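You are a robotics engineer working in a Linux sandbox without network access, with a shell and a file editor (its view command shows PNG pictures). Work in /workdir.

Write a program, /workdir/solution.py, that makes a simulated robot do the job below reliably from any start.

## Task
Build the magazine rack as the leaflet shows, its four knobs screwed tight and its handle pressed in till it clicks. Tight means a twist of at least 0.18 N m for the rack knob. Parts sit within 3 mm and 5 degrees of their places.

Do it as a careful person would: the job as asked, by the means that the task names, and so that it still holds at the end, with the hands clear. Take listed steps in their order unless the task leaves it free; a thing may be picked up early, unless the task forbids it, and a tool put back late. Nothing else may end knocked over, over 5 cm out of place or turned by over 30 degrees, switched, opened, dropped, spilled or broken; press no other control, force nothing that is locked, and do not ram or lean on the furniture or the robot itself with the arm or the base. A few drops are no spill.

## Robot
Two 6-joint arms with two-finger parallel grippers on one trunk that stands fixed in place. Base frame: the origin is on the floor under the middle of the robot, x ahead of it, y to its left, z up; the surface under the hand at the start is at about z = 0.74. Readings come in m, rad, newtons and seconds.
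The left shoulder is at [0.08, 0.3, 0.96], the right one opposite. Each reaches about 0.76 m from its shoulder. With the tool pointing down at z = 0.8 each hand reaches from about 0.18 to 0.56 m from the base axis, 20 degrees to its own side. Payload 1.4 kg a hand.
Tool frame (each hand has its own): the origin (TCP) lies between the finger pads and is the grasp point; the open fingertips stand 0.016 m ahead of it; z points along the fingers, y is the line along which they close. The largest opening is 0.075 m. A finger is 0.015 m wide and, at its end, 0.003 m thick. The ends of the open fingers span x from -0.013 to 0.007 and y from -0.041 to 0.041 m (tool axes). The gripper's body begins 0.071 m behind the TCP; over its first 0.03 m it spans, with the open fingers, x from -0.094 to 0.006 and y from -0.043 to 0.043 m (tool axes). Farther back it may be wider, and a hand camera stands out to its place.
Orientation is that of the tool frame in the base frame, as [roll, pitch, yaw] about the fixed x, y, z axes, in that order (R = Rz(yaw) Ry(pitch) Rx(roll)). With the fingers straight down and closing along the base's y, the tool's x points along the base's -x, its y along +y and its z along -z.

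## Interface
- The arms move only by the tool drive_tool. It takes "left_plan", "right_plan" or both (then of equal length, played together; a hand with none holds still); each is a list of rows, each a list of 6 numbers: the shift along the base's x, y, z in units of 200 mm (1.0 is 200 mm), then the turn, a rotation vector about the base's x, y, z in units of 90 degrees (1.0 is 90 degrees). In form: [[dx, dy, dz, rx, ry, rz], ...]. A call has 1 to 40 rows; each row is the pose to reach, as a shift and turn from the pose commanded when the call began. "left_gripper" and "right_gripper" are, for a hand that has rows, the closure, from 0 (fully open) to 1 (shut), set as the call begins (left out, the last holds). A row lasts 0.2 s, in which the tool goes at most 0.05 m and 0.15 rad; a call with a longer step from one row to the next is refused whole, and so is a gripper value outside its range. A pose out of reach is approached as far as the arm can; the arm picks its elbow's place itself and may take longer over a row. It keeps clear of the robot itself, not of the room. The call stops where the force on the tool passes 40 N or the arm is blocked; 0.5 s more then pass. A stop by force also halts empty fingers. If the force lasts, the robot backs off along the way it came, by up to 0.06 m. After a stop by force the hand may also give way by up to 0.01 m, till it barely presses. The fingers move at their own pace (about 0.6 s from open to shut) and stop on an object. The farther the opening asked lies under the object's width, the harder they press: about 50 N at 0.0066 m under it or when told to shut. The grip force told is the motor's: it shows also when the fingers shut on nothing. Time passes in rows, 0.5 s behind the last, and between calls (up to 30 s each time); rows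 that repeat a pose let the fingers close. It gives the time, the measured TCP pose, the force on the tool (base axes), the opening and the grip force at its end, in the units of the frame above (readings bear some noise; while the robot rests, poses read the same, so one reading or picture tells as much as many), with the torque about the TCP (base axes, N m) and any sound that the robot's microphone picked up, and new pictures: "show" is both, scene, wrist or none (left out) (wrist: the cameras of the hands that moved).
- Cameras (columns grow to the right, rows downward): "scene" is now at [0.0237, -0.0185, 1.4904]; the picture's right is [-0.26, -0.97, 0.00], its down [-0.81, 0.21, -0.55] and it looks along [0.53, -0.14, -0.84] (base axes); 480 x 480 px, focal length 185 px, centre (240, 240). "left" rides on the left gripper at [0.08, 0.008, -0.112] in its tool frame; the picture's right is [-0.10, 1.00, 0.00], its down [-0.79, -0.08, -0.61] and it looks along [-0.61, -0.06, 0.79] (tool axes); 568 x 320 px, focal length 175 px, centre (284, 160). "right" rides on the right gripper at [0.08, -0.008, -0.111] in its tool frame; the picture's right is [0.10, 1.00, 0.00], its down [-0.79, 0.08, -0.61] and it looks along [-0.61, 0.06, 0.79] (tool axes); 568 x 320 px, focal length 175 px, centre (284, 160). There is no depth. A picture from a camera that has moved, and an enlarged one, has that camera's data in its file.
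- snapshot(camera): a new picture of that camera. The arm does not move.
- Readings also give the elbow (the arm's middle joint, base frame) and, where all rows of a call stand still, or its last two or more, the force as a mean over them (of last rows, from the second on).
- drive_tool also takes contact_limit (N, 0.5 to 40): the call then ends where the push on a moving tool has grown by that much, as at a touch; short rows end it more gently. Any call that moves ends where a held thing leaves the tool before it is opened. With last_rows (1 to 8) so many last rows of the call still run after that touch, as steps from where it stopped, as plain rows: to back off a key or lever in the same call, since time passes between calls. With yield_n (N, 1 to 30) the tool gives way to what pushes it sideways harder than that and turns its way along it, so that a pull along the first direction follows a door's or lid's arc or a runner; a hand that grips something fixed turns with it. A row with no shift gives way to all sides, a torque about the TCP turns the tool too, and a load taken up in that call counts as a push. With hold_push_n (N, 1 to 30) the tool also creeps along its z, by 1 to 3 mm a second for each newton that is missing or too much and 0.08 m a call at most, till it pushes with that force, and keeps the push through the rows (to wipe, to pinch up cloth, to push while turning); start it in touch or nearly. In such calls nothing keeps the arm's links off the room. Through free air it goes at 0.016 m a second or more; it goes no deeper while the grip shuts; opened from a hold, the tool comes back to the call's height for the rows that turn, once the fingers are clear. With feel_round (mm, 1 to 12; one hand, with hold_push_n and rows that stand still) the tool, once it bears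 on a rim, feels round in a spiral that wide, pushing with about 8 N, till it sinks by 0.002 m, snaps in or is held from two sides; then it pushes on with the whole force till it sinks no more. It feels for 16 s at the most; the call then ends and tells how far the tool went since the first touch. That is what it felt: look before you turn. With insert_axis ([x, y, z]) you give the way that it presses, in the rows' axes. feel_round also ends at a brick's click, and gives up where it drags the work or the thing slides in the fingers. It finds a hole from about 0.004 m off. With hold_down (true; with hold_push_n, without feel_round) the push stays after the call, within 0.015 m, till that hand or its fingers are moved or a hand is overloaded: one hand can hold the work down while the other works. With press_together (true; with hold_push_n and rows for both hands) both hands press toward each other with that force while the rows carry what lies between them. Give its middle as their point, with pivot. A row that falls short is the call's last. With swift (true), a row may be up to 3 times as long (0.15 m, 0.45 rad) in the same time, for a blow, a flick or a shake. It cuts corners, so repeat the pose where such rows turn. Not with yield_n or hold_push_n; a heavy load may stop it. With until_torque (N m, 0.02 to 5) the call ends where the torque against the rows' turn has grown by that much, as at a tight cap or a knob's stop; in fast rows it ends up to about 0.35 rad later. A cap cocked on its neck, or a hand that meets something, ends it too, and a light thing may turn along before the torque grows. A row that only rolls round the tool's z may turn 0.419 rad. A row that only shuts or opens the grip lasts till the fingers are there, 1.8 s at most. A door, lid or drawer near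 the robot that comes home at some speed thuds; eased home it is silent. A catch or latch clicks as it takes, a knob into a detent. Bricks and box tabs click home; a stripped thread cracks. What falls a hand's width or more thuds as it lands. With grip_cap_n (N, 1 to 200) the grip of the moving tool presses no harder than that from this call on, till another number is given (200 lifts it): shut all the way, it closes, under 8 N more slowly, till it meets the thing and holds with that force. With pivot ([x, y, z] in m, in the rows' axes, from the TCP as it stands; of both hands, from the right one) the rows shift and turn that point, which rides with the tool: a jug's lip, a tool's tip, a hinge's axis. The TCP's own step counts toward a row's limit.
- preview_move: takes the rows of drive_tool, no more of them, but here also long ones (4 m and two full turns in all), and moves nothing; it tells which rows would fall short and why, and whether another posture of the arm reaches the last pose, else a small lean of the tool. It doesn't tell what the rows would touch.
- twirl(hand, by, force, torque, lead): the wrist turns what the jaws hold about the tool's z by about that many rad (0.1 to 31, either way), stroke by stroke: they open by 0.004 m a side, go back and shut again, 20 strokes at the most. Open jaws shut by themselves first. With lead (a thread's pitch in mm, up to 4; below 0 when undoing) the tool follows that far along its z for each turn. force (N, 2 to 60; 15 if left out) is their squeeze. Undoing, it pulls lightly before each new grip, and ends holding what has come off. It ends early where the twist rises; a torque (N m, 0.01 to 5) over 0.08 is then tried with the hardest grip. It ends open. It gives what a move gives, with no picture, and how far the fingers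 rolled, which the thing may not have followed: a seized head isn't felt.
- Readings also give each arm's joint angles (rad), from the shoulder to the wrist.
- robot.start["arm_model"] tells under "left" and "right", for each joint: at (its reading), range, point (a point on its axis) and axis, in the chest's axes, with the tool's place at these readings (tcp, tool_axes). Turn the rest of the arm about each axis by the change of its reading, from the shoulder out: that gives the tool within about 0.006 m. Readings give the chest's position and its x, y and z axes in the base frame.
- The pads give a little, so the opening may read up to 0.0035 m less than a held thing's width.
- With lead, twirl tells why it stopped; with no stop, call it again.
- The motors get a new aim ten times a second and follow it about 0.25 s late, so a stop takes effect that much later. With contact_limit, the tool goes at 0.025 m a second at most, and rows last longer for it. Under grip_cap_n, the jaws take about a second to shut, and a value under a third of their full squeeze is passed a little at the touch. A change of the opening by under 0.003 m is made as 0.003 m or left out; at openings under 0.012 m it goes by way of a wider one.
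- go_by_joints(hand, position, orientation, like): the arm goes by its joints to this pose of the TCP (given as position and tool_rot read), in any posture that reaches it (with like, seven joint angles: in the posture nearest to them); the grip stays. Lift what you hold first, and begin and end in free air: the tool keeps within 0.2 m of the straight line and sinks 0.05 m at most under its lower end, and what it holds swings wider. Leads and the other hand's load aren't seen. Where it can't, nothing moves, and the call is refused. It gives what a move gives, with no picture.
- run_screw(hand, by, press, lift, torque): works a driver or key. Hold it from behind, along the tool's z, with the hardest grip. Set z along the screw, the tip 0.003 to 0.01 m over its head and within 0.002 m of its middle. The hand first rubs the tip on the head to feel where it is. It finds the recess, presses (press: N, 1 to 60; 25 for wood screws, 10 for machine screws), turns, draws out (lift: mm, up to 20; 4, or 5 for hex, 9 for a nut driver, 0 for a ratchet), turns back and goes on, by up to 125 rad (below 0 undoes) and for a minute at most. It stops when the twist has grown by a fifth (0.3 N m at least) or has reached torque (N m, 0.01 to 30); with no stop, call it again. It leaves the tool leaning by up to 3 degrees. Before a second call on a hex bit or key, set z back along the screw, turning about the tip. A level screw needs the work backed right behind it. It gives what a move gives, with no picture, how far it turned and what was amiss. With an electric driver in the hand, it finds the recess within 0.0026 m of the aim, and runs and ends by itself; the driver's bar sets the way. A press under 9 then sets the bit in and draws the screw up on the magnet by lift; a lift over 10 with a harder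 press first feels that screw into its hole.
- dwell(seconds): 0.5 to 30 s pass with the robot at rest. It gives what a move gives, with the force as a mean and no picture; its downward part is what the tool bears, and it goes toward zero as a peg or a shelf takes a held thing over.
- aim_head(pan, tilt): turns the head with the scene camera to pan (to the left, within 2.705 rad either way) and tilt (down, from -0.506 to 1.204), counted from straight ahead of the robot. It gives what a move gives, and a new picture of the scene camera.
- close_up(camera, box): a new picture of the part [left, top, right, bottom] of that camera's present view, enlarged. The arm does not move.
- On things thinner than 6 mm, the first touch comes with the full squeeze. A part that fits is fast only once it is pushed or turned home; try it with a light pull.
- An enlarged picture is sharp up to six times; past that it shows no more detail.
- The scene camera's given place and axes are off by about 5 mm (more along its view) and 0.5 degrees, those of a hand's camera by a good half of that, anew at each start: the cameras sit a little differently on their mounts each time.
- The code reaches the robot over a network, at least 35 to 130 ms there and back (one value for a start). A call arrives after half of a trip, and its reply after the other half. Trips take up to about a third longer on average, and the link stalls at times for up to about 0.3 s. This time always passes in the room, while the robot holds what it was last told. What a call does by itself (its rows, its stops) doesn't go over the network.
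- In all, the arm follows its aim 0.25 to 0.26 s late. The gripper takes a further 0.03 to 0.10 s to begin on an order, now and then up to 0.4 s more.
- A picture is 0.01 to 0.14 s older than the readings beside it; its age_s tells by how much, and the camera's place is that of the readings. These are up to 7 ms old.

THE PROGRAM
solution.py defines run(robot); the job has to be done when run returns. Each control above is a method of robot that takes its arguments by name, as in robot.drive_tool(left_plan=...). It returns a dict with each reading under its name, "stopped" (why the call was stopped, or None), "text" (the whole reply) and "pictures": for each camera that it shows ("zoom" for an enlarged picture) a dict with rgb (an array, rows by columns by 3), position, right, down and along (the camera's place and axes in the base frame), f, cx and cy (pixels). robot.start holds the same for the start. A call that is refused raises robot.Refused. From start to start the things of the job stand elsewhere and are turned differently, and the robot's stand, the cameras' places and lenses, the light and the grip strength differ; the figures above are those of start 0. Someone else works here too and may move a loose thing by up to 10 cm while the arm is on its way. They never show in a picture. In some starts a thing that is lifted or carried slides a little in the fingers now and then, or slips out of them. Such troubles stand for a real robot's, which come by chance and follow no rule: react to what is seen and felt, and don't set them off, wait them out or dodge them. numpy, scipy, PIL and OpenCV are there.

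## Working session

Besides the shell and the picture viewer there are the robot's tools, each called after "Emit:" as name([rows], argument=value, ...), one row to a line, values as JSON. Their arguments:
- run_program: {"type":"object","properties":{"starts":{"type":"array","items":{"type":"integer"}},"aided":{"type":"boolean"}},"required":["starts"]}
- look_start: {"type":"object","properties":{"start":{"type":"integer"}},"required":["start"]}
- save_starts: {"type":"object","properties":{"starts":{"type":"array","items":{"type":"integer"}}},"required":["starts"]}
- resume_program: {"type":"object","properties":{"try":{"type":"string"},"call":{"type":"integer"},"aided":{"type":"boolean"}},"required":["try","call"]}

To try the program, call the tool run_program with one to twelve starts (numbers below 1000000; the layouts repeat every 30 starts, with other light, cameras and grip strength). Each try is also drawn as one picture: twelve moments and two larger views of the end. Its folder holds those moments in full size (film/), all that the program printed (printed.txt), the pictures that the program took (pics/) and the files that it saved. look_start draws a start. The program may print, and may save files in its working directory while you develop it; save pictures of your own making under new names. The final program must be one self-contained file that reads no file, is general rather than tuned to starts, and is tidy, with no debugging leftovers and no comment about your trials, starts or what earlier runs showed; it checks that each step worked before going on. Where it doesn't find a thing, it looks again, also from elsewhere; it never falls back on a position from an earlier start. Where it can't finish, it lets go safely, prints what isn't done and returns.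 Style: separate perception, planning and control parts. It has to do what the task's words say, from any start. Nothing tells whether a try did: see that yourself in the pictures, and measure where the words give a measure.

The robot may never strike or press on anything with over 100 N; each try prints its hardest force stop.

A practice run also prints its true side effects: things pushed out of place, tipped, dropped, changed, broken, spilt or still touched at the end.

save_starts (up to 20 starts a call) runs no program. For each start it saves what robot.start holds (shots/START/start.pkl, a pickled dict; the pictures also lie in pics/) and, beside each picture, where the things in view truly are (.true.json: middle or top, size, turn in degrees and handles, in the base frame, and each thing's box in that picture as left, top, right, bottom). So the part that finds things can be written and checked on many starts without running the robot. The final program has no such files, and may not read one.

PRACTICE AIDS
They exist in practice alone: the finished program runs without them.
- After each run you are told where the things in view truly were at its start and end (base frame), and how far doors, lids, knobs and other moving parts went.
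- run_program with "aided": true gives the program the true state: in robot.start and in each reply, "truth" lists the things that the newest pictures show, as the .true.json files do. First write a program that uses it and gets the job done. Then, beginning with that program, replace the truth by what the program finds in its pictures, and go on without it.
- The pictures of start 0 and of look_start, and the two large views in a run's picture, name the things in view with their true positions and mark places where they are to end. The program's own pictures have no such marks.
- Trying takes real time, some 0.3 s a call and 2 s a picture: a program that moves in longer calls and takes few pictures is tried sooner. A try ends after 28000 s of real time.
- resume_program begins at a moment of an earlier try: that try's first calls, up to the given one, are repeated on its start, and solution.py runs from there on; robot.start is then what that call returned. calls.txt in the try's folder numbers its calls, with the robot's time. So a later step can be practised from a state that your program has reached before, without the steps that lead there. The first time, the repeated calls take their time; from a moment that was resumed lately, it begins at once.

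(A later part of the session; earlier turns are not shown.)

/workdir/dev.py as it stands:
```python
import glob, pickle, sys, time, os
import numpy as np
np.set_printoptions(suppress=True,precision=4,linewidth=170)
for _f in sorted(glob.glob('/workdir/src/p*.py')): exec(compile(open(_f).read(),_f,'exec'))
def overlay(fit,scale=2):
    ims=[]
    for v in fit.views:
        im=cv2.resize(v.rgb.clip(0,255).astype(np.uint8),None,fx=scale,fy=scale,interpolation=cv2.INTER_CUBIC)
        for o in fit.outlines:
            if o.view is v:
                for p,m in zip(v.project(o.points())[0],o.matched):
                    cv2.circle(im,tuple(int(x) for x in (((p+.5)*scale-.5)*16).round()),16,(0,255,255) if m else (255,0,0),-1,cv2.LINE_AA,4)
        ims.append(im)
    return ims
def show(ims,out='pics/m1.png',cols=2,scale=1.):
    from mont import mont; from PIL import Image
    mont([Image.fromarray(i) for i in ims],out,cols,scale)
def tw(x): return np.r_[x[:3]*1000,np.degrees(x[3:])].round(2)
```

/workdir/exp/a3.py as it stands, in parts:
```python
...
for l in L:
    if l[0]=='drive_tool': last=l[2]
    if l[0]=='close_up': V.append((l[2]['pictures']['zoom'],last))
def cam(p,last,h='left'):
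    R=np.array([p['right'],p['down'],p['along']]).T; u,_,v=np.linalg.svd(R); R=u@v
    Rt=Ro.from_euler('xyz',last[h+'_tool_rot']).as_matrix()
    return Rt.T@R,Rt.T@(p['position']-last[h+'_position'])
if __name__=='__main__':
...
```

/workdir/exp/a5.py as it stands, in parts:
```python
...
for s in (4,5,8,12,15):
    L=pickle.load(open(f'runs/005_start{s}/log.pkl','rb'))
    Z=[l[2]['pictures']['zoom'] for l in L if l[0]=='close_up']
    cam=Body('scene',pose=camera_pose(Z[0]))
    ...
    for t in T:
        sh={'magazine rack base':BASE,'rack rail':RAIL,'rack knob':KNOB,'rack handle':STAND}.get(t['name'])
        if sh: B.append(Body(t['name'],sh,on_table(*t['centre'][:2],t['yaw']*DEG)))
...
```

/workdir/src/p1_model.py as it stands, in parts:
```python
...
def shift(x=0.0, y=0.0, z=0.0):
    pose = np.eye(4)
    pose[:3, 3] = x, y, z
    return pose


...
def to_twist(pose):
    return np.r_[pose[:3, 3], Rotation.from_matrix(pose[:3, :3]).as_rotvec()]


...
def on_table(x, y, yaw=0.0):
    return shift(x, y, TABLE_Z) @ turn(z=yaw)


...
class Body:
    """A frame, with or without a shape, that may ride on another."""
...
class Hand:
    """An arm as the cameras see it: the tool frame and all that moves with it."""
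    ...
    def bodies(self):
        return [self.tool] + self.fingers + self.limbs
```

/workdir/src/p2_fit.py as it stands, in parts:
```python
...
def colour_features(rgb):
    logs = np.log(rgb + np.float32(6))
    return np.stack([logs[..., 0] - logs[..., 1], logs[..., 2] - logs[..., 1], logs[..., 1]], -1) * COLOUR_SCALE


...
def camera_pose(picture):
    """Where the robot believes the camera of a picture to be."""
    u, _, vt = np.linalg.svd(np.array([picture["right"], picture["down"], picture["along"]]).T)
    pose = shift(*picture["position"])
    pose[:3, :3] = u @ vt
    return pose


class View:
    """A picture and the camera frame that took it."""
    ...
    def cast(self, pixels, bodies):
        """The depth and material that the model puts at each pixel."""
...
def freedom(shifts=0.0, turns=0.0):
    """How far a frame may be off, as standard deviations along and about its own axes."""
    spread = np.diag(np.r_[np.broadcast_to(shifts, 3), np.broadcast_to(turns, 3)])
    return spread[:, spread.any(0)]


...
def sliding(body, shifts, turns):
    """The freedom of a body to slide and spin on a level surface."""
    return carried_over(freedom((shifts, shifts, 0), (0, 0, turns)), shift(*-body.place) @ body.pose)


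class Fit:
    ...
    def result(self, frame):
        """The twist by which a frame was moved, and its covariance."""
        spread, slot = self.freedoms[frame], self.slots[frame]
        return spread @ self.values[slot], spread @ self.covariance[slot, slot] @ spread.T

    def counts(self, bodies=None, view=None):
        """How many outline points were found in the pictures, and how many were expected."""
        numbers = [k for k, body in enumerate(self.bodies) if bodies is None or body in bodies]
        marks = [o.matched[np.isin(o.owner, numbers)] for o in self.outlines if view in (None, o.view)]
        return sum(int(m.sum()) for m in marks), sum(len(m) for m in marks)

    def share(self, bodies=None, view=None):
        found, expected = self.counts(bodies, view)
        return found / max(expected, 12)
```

View /workdir/pics/m1.png

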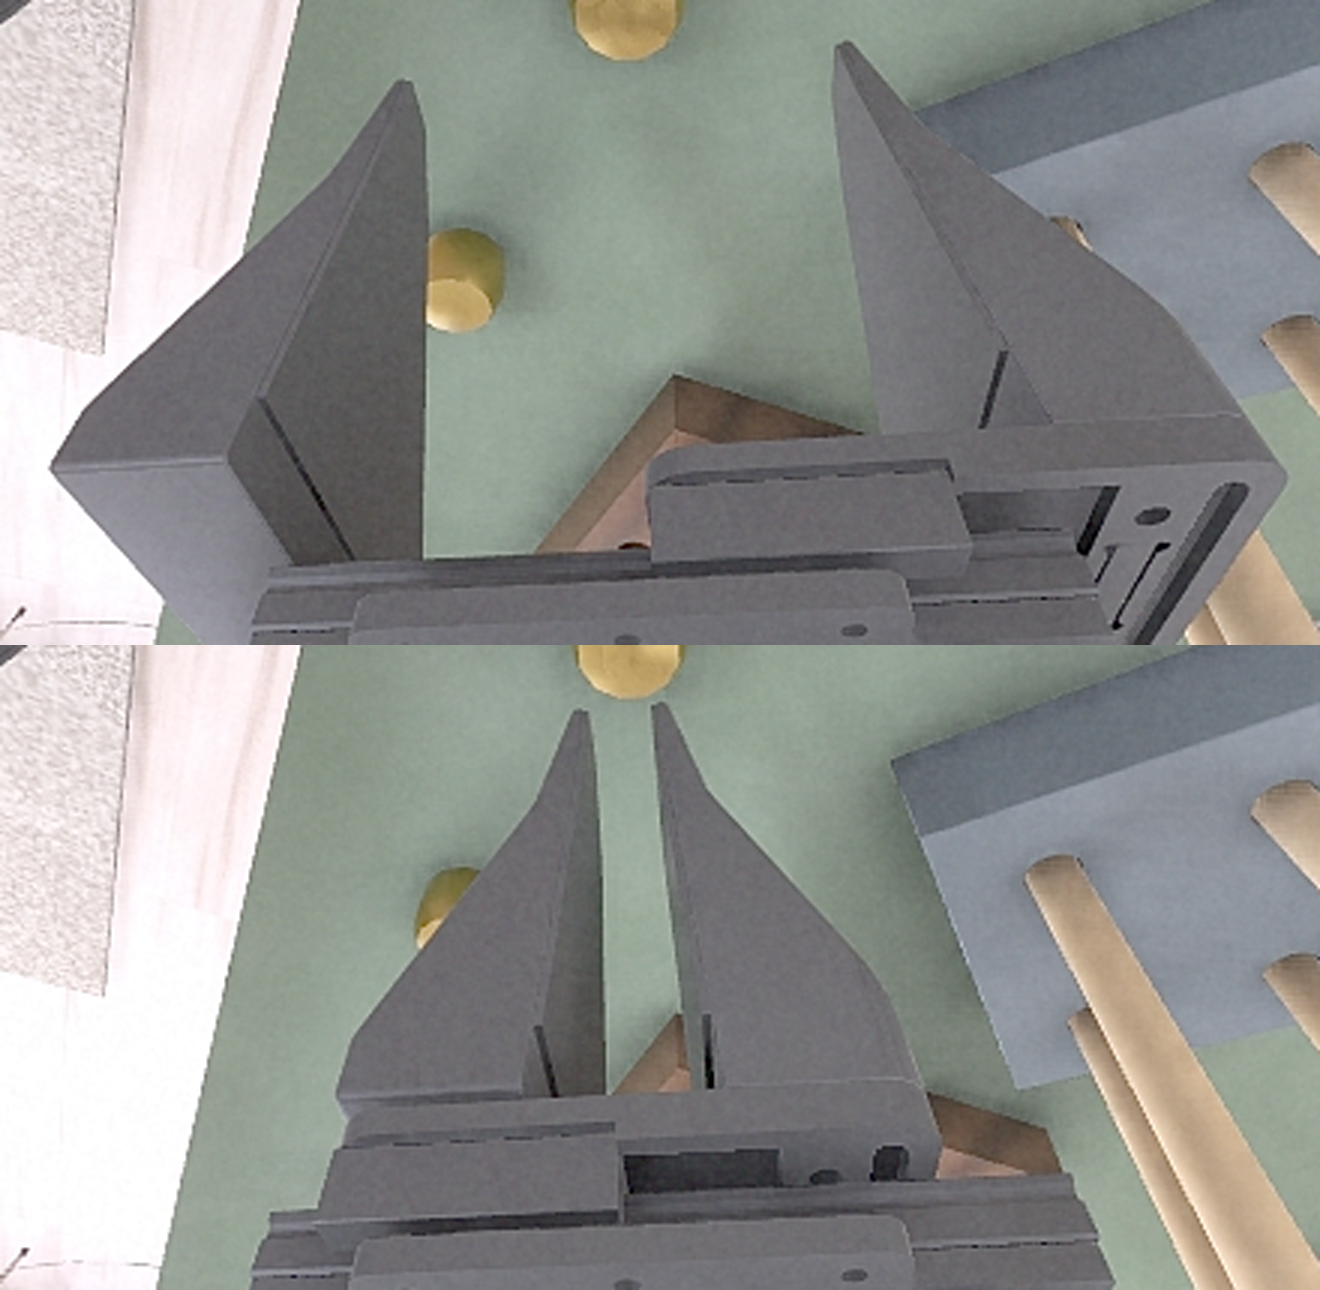

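View /workdir/pics/m2.png

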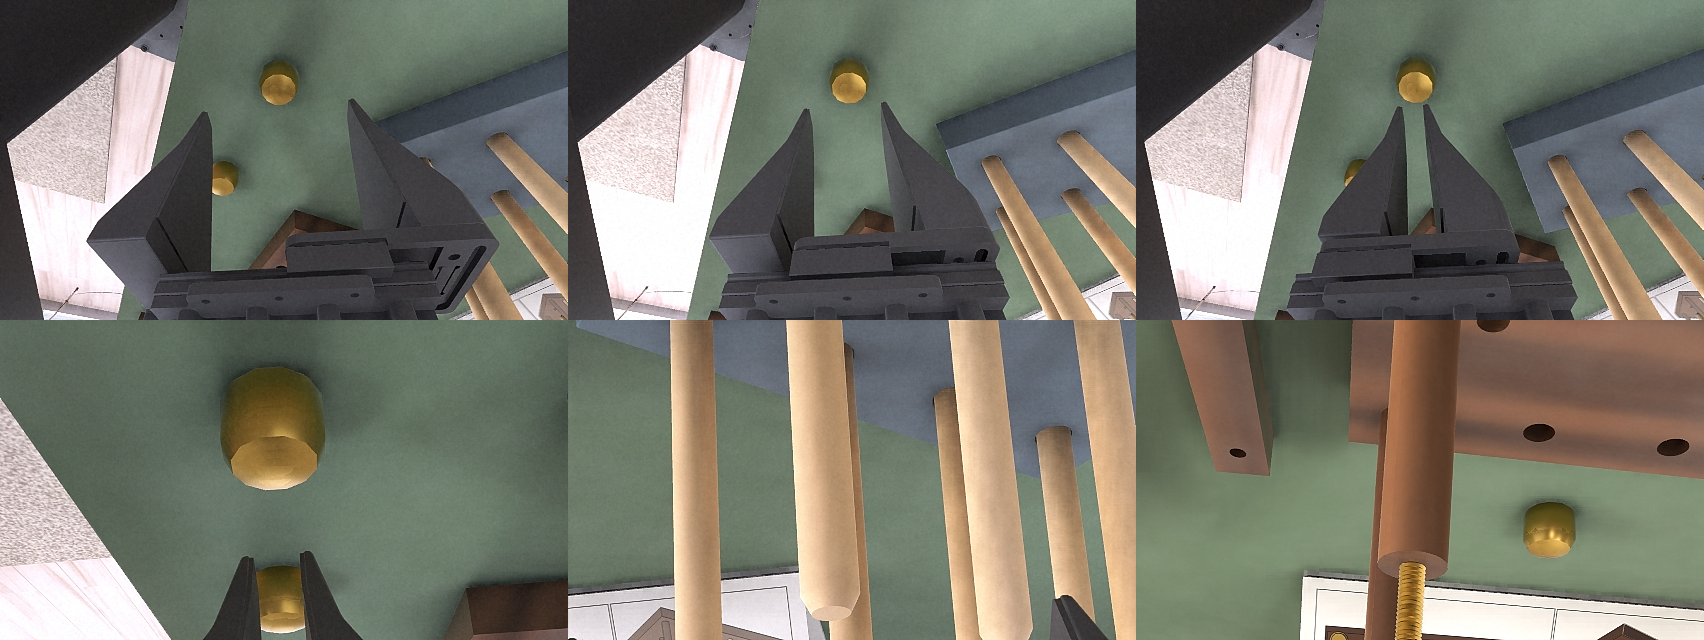

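```bash
cd /workdir && printf '#!/bin/bash\nPYTHONPATH=/workdir:$PYTHONPATH OMP_NUM_THREADS=1 OPENBLAS_NUM_THREADS=1 exec python3 "$@"\n' > py && chmod +x py && rm pics/m?.png && ./py exp/a5.py
```

```text
0.3202664852142334
4 0.5587668418884277 [-0.11  1.2   5.04  0.09  0.16 -0.3 ] [1.5  0.98 0.64 0.05 0.08 0.12]
[('k base', (438, 464), [1.2, -0.0, 0.2]), ('k rail', (59, 60), [-0.0, 0.3, -0.1]), ('k rail', (178, 178), [0.1, -0.6, 0.4]), ('k knob', (40, 48), [0.8, -0.7, 0.0]), ('k knob', (17, 22), [-0.4, 0.1, 0.0]), ('k knob', (41, 44), [0.1, -0.2, -0.0]), ('k knob', (31, 37), [-0.1, -0.2, -0.0]), ('handle', (63, 127), [-0.0, 1.7, 0.0]), ('tray', (23, 57), [0.4, 0.2, 0.0]), ('handle', (290, 315), [1.0, -0.2, -0.2])]
0.2525951862335205
5 0.5513050556182861 [-1.82  2.41  6.41 -0.31  0.18  0.13] [1.35 1.04 0.5  0.06 0.08 0.13]
[('k base', (632, 650), [-0.1, -1.5, 0.4]), ('k rail', (134, 143), [0.2, -0.1, 0.2]), ('k rail', (146, 146), [0.1, 0.2, 0.5]), ('k knob', (38, 47), [0.2, -0.3, -0.0]), ('k knob', (14, 23), [0.1, 0.8, -0.0]), ('k knob', (14, 22), [-0.0, -0.8, -0.0]), ('k knob', (38, 46), [0.2, -0.0, -0.0]), ('handle', (19, 121), [-1.4, 0.6, -0.2]), ('tray', (7, 60), [0.6, 0.1, -0.2]), ('handle', (225, 251), [-0.0, 0.4, -0.1])]
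0.22640037536621094
8 0.5180156230926514 [-2.16 -3.73  6.88 -0.07  0.13 -0.24] [1.63 1.11 0.61 0.05 0.09 0.14]
[('k base', (598, 629), [-0.1, 0.6, -0.3]), ('k rail', (114, 114), [-0.3, 0.1, 0.5]), ('k rail', (169, 170), [0.3, 0.2, 0.1]), ('k knob', (21, 23), [0.4, -0.1, -0.0]), ('k knob', (47, 47), [-0.5, 0.5, 0.0]), ('k knob', (0, 0), [0.0, 0.0, 0.0]), ('k knob', (41, 43), [-0.3, -0.1, -0.0]), ('handle', (42, 130), [-0.4, 0.0, -0.1]), ('tray', (10, 61), [0.5, -0.4, -0.2]), ('handle', (253, 275), [0.2, -0.1, -0.1])]
0.2703568935394287
12 0.5272064208984375 [-4.11 -5.27 -6.01  0.29  0.19 -0.16] [1.65 1.14 0.58 0.06 0.09 0.14]
[('k base', (618, 657), [-0.6, 1.6, 0.2]), ('k rail', (150, 154), [-0.3, -0.4, -0.0]), ('k rail', (152, 152), [0.2, 0.0, 0.4]), ('k knob', (0, 0), [0.0, 0.0, 0.0]), ('k knob', (0, 0), [0.0, 0.0, 0.0]), ('k knob', (4, 4), [-0.2, -0.6, -0.0]), ('k knob', (19, 22), [-0.0, 0.2, 0.0]), ('handle', (43, 132), [-0.8, 0.4, 0.3]), ('tray', (7, 60), [0.7, -0.1, 0.2]), ('handle', (246, 267), [0.5, 0.1, -0.3])]
0.22774815559387207
15 0.5183413028717041 [-0.    1.61 -7.46  0.18  0.27 -0.27] [1.5  1.2  0.69 0.07 0.09 0.12]
[('k base', (354, 378), [-1.1, -0.2, 0.1]), ('k rail', (132, 132), [0.4, -0.3, -0.1]), ('k rail', (188, 190), [0.2, -0.5, -0.2]), ('k knob', (20, 22), [-0.0, 0.0, -0.0]), ('k knob', (17, 21), [-0.4, 0.1, 0.0]), ('k knob', (45, 48), [0.4, -0.0, -0.0]), ('k knob', (43, 46), [-0.3, -0.6, 0.0]), ('handle', (62, 141), [-0.0, 1.5, -0.4]), ('tray', (31, 91), [0.3, 0.1, 0.1]), ('handle', (244, 276), [0.4, 0.1, 0.1])]
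```

View /workdir/pics/m1.png

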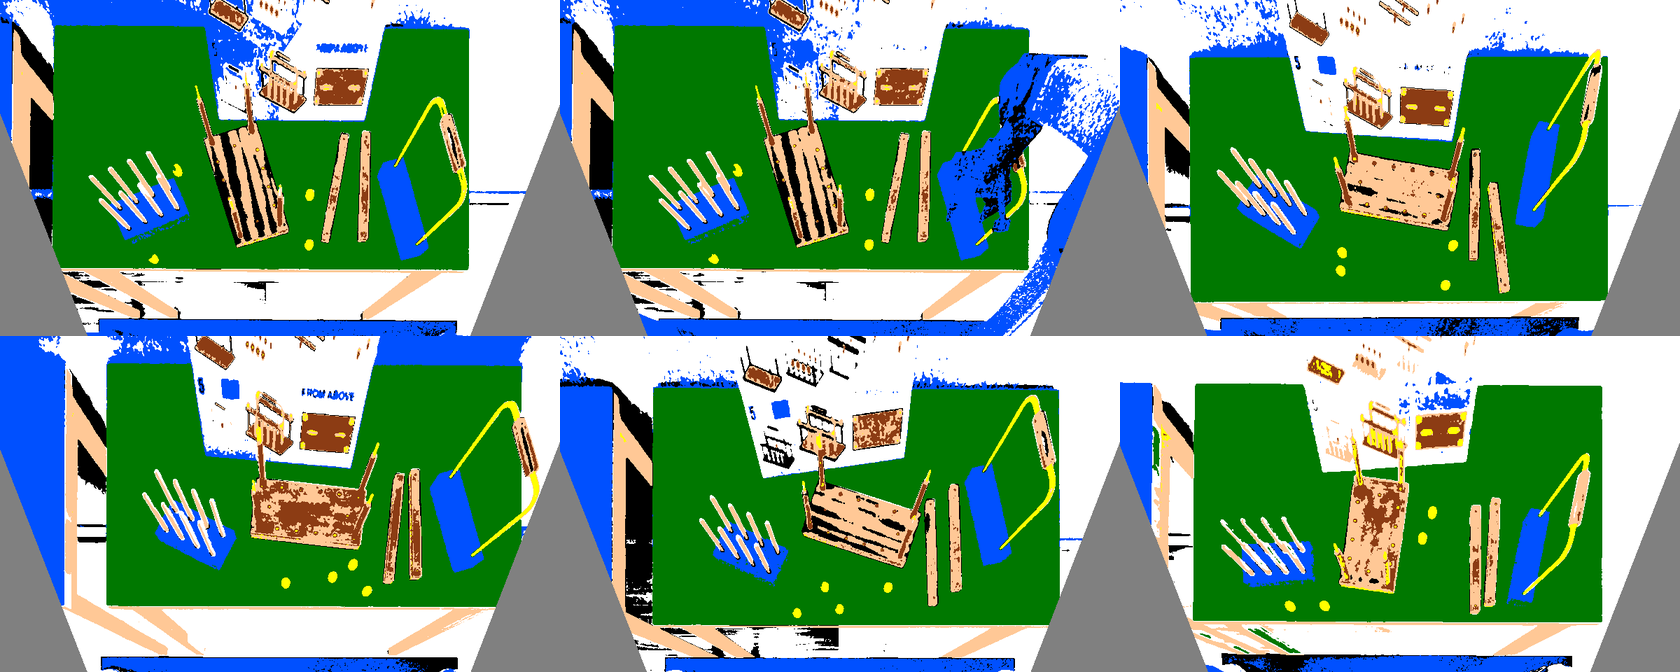

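View /workdir/pics/m2.png

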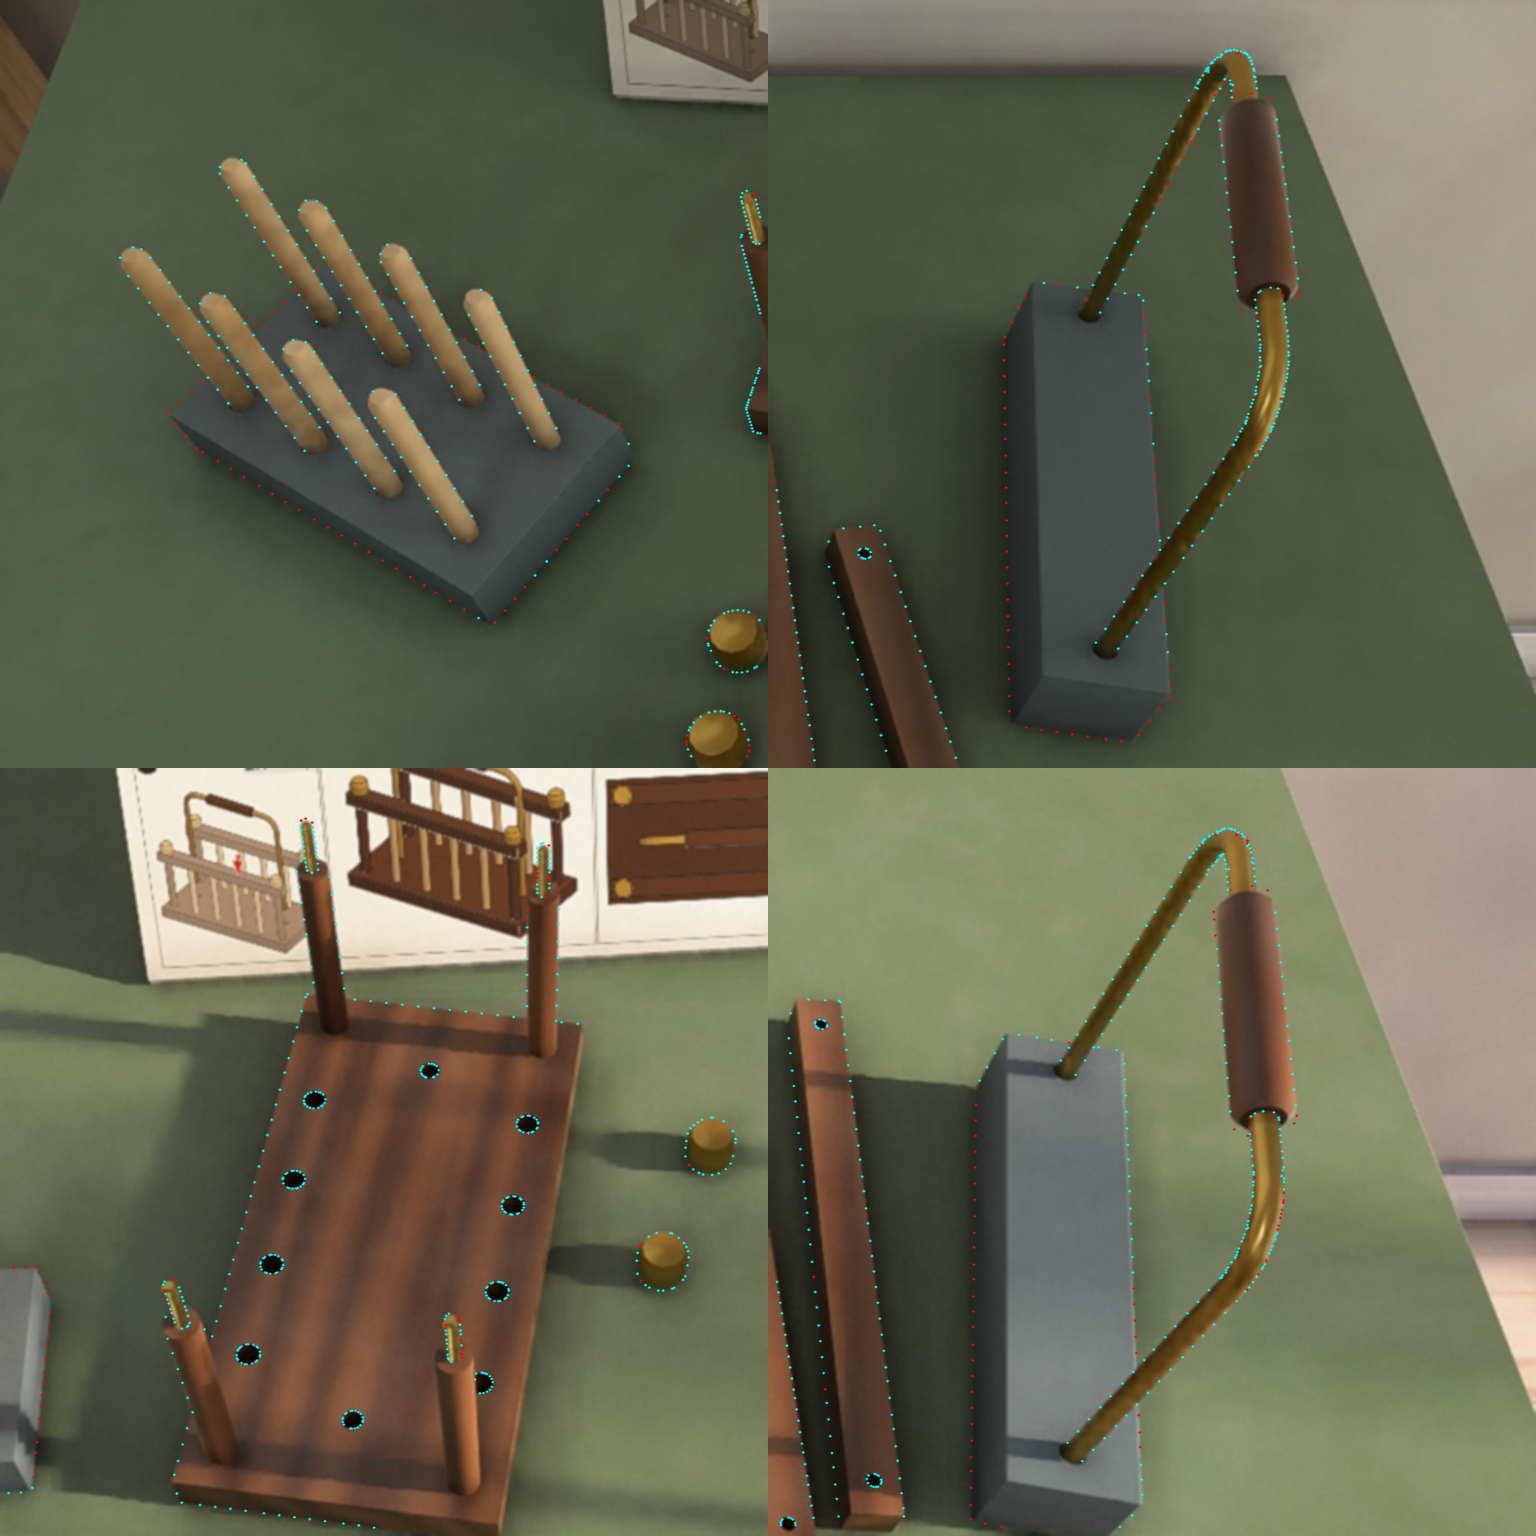

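```bash
cd /workdir && cat > exp/a6.py <<'EOF'
import dev
from dev import *
from scipy.optimize import least_squares
ST={k:[] for k in range(7)}
def stats(v,A):
    g=np.stack(np.meshgrid(np.arange(0,v.size[0],2),np.arange(0,v.size[1],2)),-1)
    d,m=v.cast(g.reshape(-1,2).astype(float),A);m=m.reshape(g.shape[:2]);F=(colour_features(v.rgb)/COLOUR_SCALE)[::2,::2]
    gm=(F[...,0]<-.08)&(F[...,1]<-.08)&(m==UNKNOWN);G=np.median(F[gm],0);ST[0].append((G,F[gm][::20]-G))
    for k in range(1,7):
        e=cv2.erode((m==k).astype(np.uint8),np.ones((3,3)))>0
        if e.sum()>5: ST[k].append((G,F[e][::max(1,e.sum()//400)]-G))
FV=[];ov=[]
for s in (4,5,8,12,15):
    L=pickle.load(open(f'runs/005_start{s}/log.pkl','rb'))
    Z=[l[2]['pictures']['zoom'] for l in L if l[0]=='close_up']
    cam=Body('scene',pose=camera_pose(Z[0]))
    T=L[0][2]['truth'];B=[]
    for t in T:
        sh={'magazine rack base':BASE,'rack rail':RAIL,'rack knob':KNOB,'rack handle':STAND}.get(t['name'])
        if sh: B.append(Body(t['name'],sh,on_table(*t['centre'][:2],t['yaw']*DEG)))
    sp=[t for t in T if t['name']=='spindle'];c=np.mean([t['centre'] for t in sp],0) if s!=5 else (.48,.337)
    tray=Body('tray',TRAY,on_table(*c[:2],sp[0]['yaw']*DEG))
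    hd=Body('handle',HANDLE,shift(z=STAND_FLOOR),[b for b in B if b.shape is STAND][0])
    B.append(tray);A=B+[hd]+[Body('sp',SPINDLE,shift(x,y,TRAY_FLOOR),tray) for x,y in TRAY_HOLES]
    f=Fit([View(z,cam) for z in Z[2:8]],A,A,{cam:freedom(.006,.6*DEG),**{b:sliding(b,.001,.5*DEG) for b in B},hd:freedom(.001,1*DEG)})
    for v in f.views[:3]: stats(v,A)
    for l in L:
        if l[0]=='drive_tool': last=l[2]
        h=l[1].get('camera')
        if h in('left','right'):
            p=list(l[2]['pictures'].values())[0]
            H=Hand(h,[.06,.3 if h=='left' else -.3,.96]);P=shift(*last[h+'_position']);P[:3,:3]=Rotation.from_euler('xyz',last[h+'_tool_rot']).as_matrix()
            H.set(P,last[h+'_width']);H.camera.put(camera_pose(p),H.tool);v=View(p,H.camera)
            g=Fit([v],H.fingers,H.fingers+[H.tool],{H.camera:freedom(.003,.3*DEG)})
            if l[0]=='close_up':
                print(s,h,'mount',tw(g.result(H.camera)[0]),g.counts(),H.camera.local[:3,3]*1000,tw(to_twist(H.camera.local))[3:]);FV.append((v,H,g));ov+=overlay(g);continue
            t=time.time();g=Fit([v],A,A+H.bodies(),{H.tool:freedom(.007,2.5*DEG)})
            print(s,h,round(time.time()-t,2),tw(g.result(H.tool)[0]),tw(np.sqrt(np.diag(g.result(H.tool)[1]))),g.counts())
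            if g.share()>.6: stats(v,A+H.bodies())
print('G',np.percentile([g for g,_ in ST[0]],[0,10,50,90,100],axis=0).T.round(2).tolist())
for k in ST: print(k,np.percentile(np.vstack([f for _,f in ST[k]]).astype(float),[2,15,50,85,98],axis=0).T.round(2).tolist())
show(ov[:4],'pics/m1.png',2,.7)
EOF
./py exp/a6.py
```

```text
4 left 0.09 [-1.35 -1.02 -0.27 -1.78 -0.66 -0.79] [0.34 0.33 0.65 0.06 0.14 0.04] (384, 453)
4 left mount [-2.89 -2.17  2.44  0.18  0.05  0.22] (58, 95) [  80.7244    4.4407 -107.6908] [-28.44 -31.29  91.85]
4 left 0.13 [-1.35 -1.01 -0.8  -1.66  0.2  -0.45] [0.31 0.26 0.39 0.06 0.11 0.04] (391, 451)
4 right 0.08 [-0.63  1.73 -1.11 -0.63  0.08  1.95] [0.44 0.59 0.66 0.1  0.15 0.06] (239, 321)
4 right mount [ 1.51 -1.43  2.6   0.23  0.11  0.14] (58, 95) [  79.45     -6.1703 -109.0145] [-30.43 -27.36  81.21]
4 right 0.09 [ 1.53  1.67  0.85 -0.54 -0.02  1.64] [0.64 0.36 0.49 0.09 0.17 0.05] (333, 438)
5 left 0.09 [ 2.53 12.78 -0.99 -2.25  4.62 -2.34] [0.29 0.64 0.54 0.1  0.11 0.06] (321, 374)
5 left mount [-0.1  -0.15  1.47 -0.01 -0.11 -0.42] (63, 96) [  79.3691    7.3776 -109.7072] [-28.26 -31.51  91.42]
5 left 0.08 [ 8.29 10.33  3.25 -1.12  5.46 -2.29] [0.41 0.65 0.51 0.13 0.11 0.08] (330, 390)
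5 right 0.08 [ 0.5  -2.25 -0.73 -1.49  1.76 -0.55] [0.54 0.62 0.64 0.12 0.15 0.06] (268, 332)
5 right mount [-0.81 -1.34 -1.13  0.15 -0.03  0.02] (34, 98) [  81.5533   -8.2713 -111.7693] [-30.44 -27.71  81.13]
5 right 0.08 [ 2.25 -3.5   0.47 -1.65  1.97 -0.87] [0.38 0.34 0.35 0.08 0.11 0.05] (332, 360)
8 left 0.09 [-0.59  5.26 -1.74 -2.11  1.87 -0.9 ] [0.56 0.79 1.07 0.13 0.19 0.07] (233, 332)
8 left mount [ 1.66 -2.72  6.53  0.18  0.04 -0.06] (62, 92) [  78.0055    9.3804 -103.9905] [-28.43 -31.22  91.71]
8 left 0.12 [ 0.91  3.6   3.96 -1.28  2.68 -1.06] [0.26 0.5  0.32 0.11 0.09 0.04] (322, 416)
8 right 0.11 [  4.24 -11.51  -6.35   2.06   4.23   1.7 ] [0.81 0.55 0.95 0.14 0.19 0.08] (287, 349)
8 right mount [ 0.98 -2.4  -3.63  0.37  0.16  0.11] (45, 98) [  84.2502   -7.2517 -113.8148] [-30.37 -27.37  81.14]
8 right 0.11 [ 8.1  -7.91 -2.89  1.17  5.08  1.72] [0.34 0.33 0.59 0.09 0.1  0.06] (346, 408)
12 left 0.1 [-0.13 -4.5  -0.65  1.16 -0.84 -1.58] [0.36 0.51 0.66 0.11 0.14 0.05] (357, 440)
12 left mount [ 4.06 -6.04  0.32  0.15 -0.02 -0.25] (69, 94) [  82.9464   11.6029 -106.8956] [-28.11 -31.43  91.66]
12 left 0.1 [ 0.66 -3.34 -0.34  1.17 -0.55 -1.25] [0.32 0.45 0.38 0.11 0.11 0.05] (292, 385)
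12 right 0.09 [ 0.29 -1.65 -3.48  0.66 -0.59 -3.12] [0.63 0.46 0.53 0.1  0.14 0.06] (300, 374)
12 right mount [-0.91 -1.47 -2.63  0.18 -0.01  0.17] (66, 98) [  82.8689   -9.5916 -113.305 ] [-30.56 -27.59  81.15]
12 right 0.09 [-0.84 -0.94 -0.76  0.53  0.31 -3.3 ] [0.29 0.33 0.32 0.07 0.09 0.04] (331, 387)
15 left 0.11 [-1.78 12.01 -1.56 -2.09  3.37  2.83] [0.28 0.39 0.44 0.08 0.11 0.04] (335, 422)
15 left mount [ 1.12  1.95  1.32 -0.02  0.02 -0.05] (77, 95) [  76.8737    9.1085 -110.9422] [-28.45 -31.14  91.71]
15 left 0.1 [ 2.19 10.63 -2.33 -1.42  4.18  3.15] [0.24 0.24 0.42 0.06 0.1  0.04] (369, 401)
15 right 0.08 [-1.12 -3.91 -6.44  2.82  1.37 -2.6 ] [0.72 0.68 0.72 0.11 0.2  0.05] (224, 314)
15 right mount [-3.53 -3.4   0.97  0.01 -0.08 -0.11] (39, 95) [  81.4725  -12.4067 -109.4555] [-30.67 -27.71  80.79]
15 right 0.08 [ 0.62 -4.12 -4.58  1.93  2.56 -2.81] [0.71 0.51 0.37 0.09 0.18 0.05] (307, 359)
G [[-0.2, -0.19, -0.12, -0.09, -0.08], [-0.28, -0.27, -0.22, -0.11, -0.1], [4.17, 4.5, 4.78, 5.06, 5.2]]
0 [[-0.03, -0.01, 0.0, 0.01, 0.03], [-0.04, -0.02, 0.0, 0.02, 0.05], [-0.48, -0.17, -0.0, 0.13, 0.27]]
1 [[0.29, 0.36, 0.42, 0.48, 0.54], [-0.2, -0.09, -0.01, 0.06, 0.12], [-1.11, -0.64, -0.4, -0.16, 0.35]]
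2 [[0.09, 0.18, 0.3, 0.35, 0.37], [-0.21, -0.17, -0.11, -0.02, 0.15], [-0.27, -0.01, 0.24, 0.59, 0.91]]
3 [[0.17, 0.25, 0.34, 0.39, 0.43], [-0.91, -0.75, -0.55, -0.4, -0.15], [-0.76, -0.52, -0.07, 0.31, 0.57]]
4 [[-0.02, 0.01, 0.04, 0.07, 0.1], [0.17, 0.2, 0.23, 0.25, 0.27], [-0.79, -0.44, -0.1, 0.08, 0.69]]
5 [[0.1, 0.13, 0.15, 0.18, 0.21], [0.1, 0.14, 0.17, 0.2, 0.24], [-1.12, -0.93, -0.67, -0.08, 0.66]]
6 [[0.5, 0.55, 0.6, 0.67, 0.77], [-0.35, -0.24, -0.15, -0.05, 0.06], [-2.59, -2.24, -1.92, -1.64, -1.38]]
```

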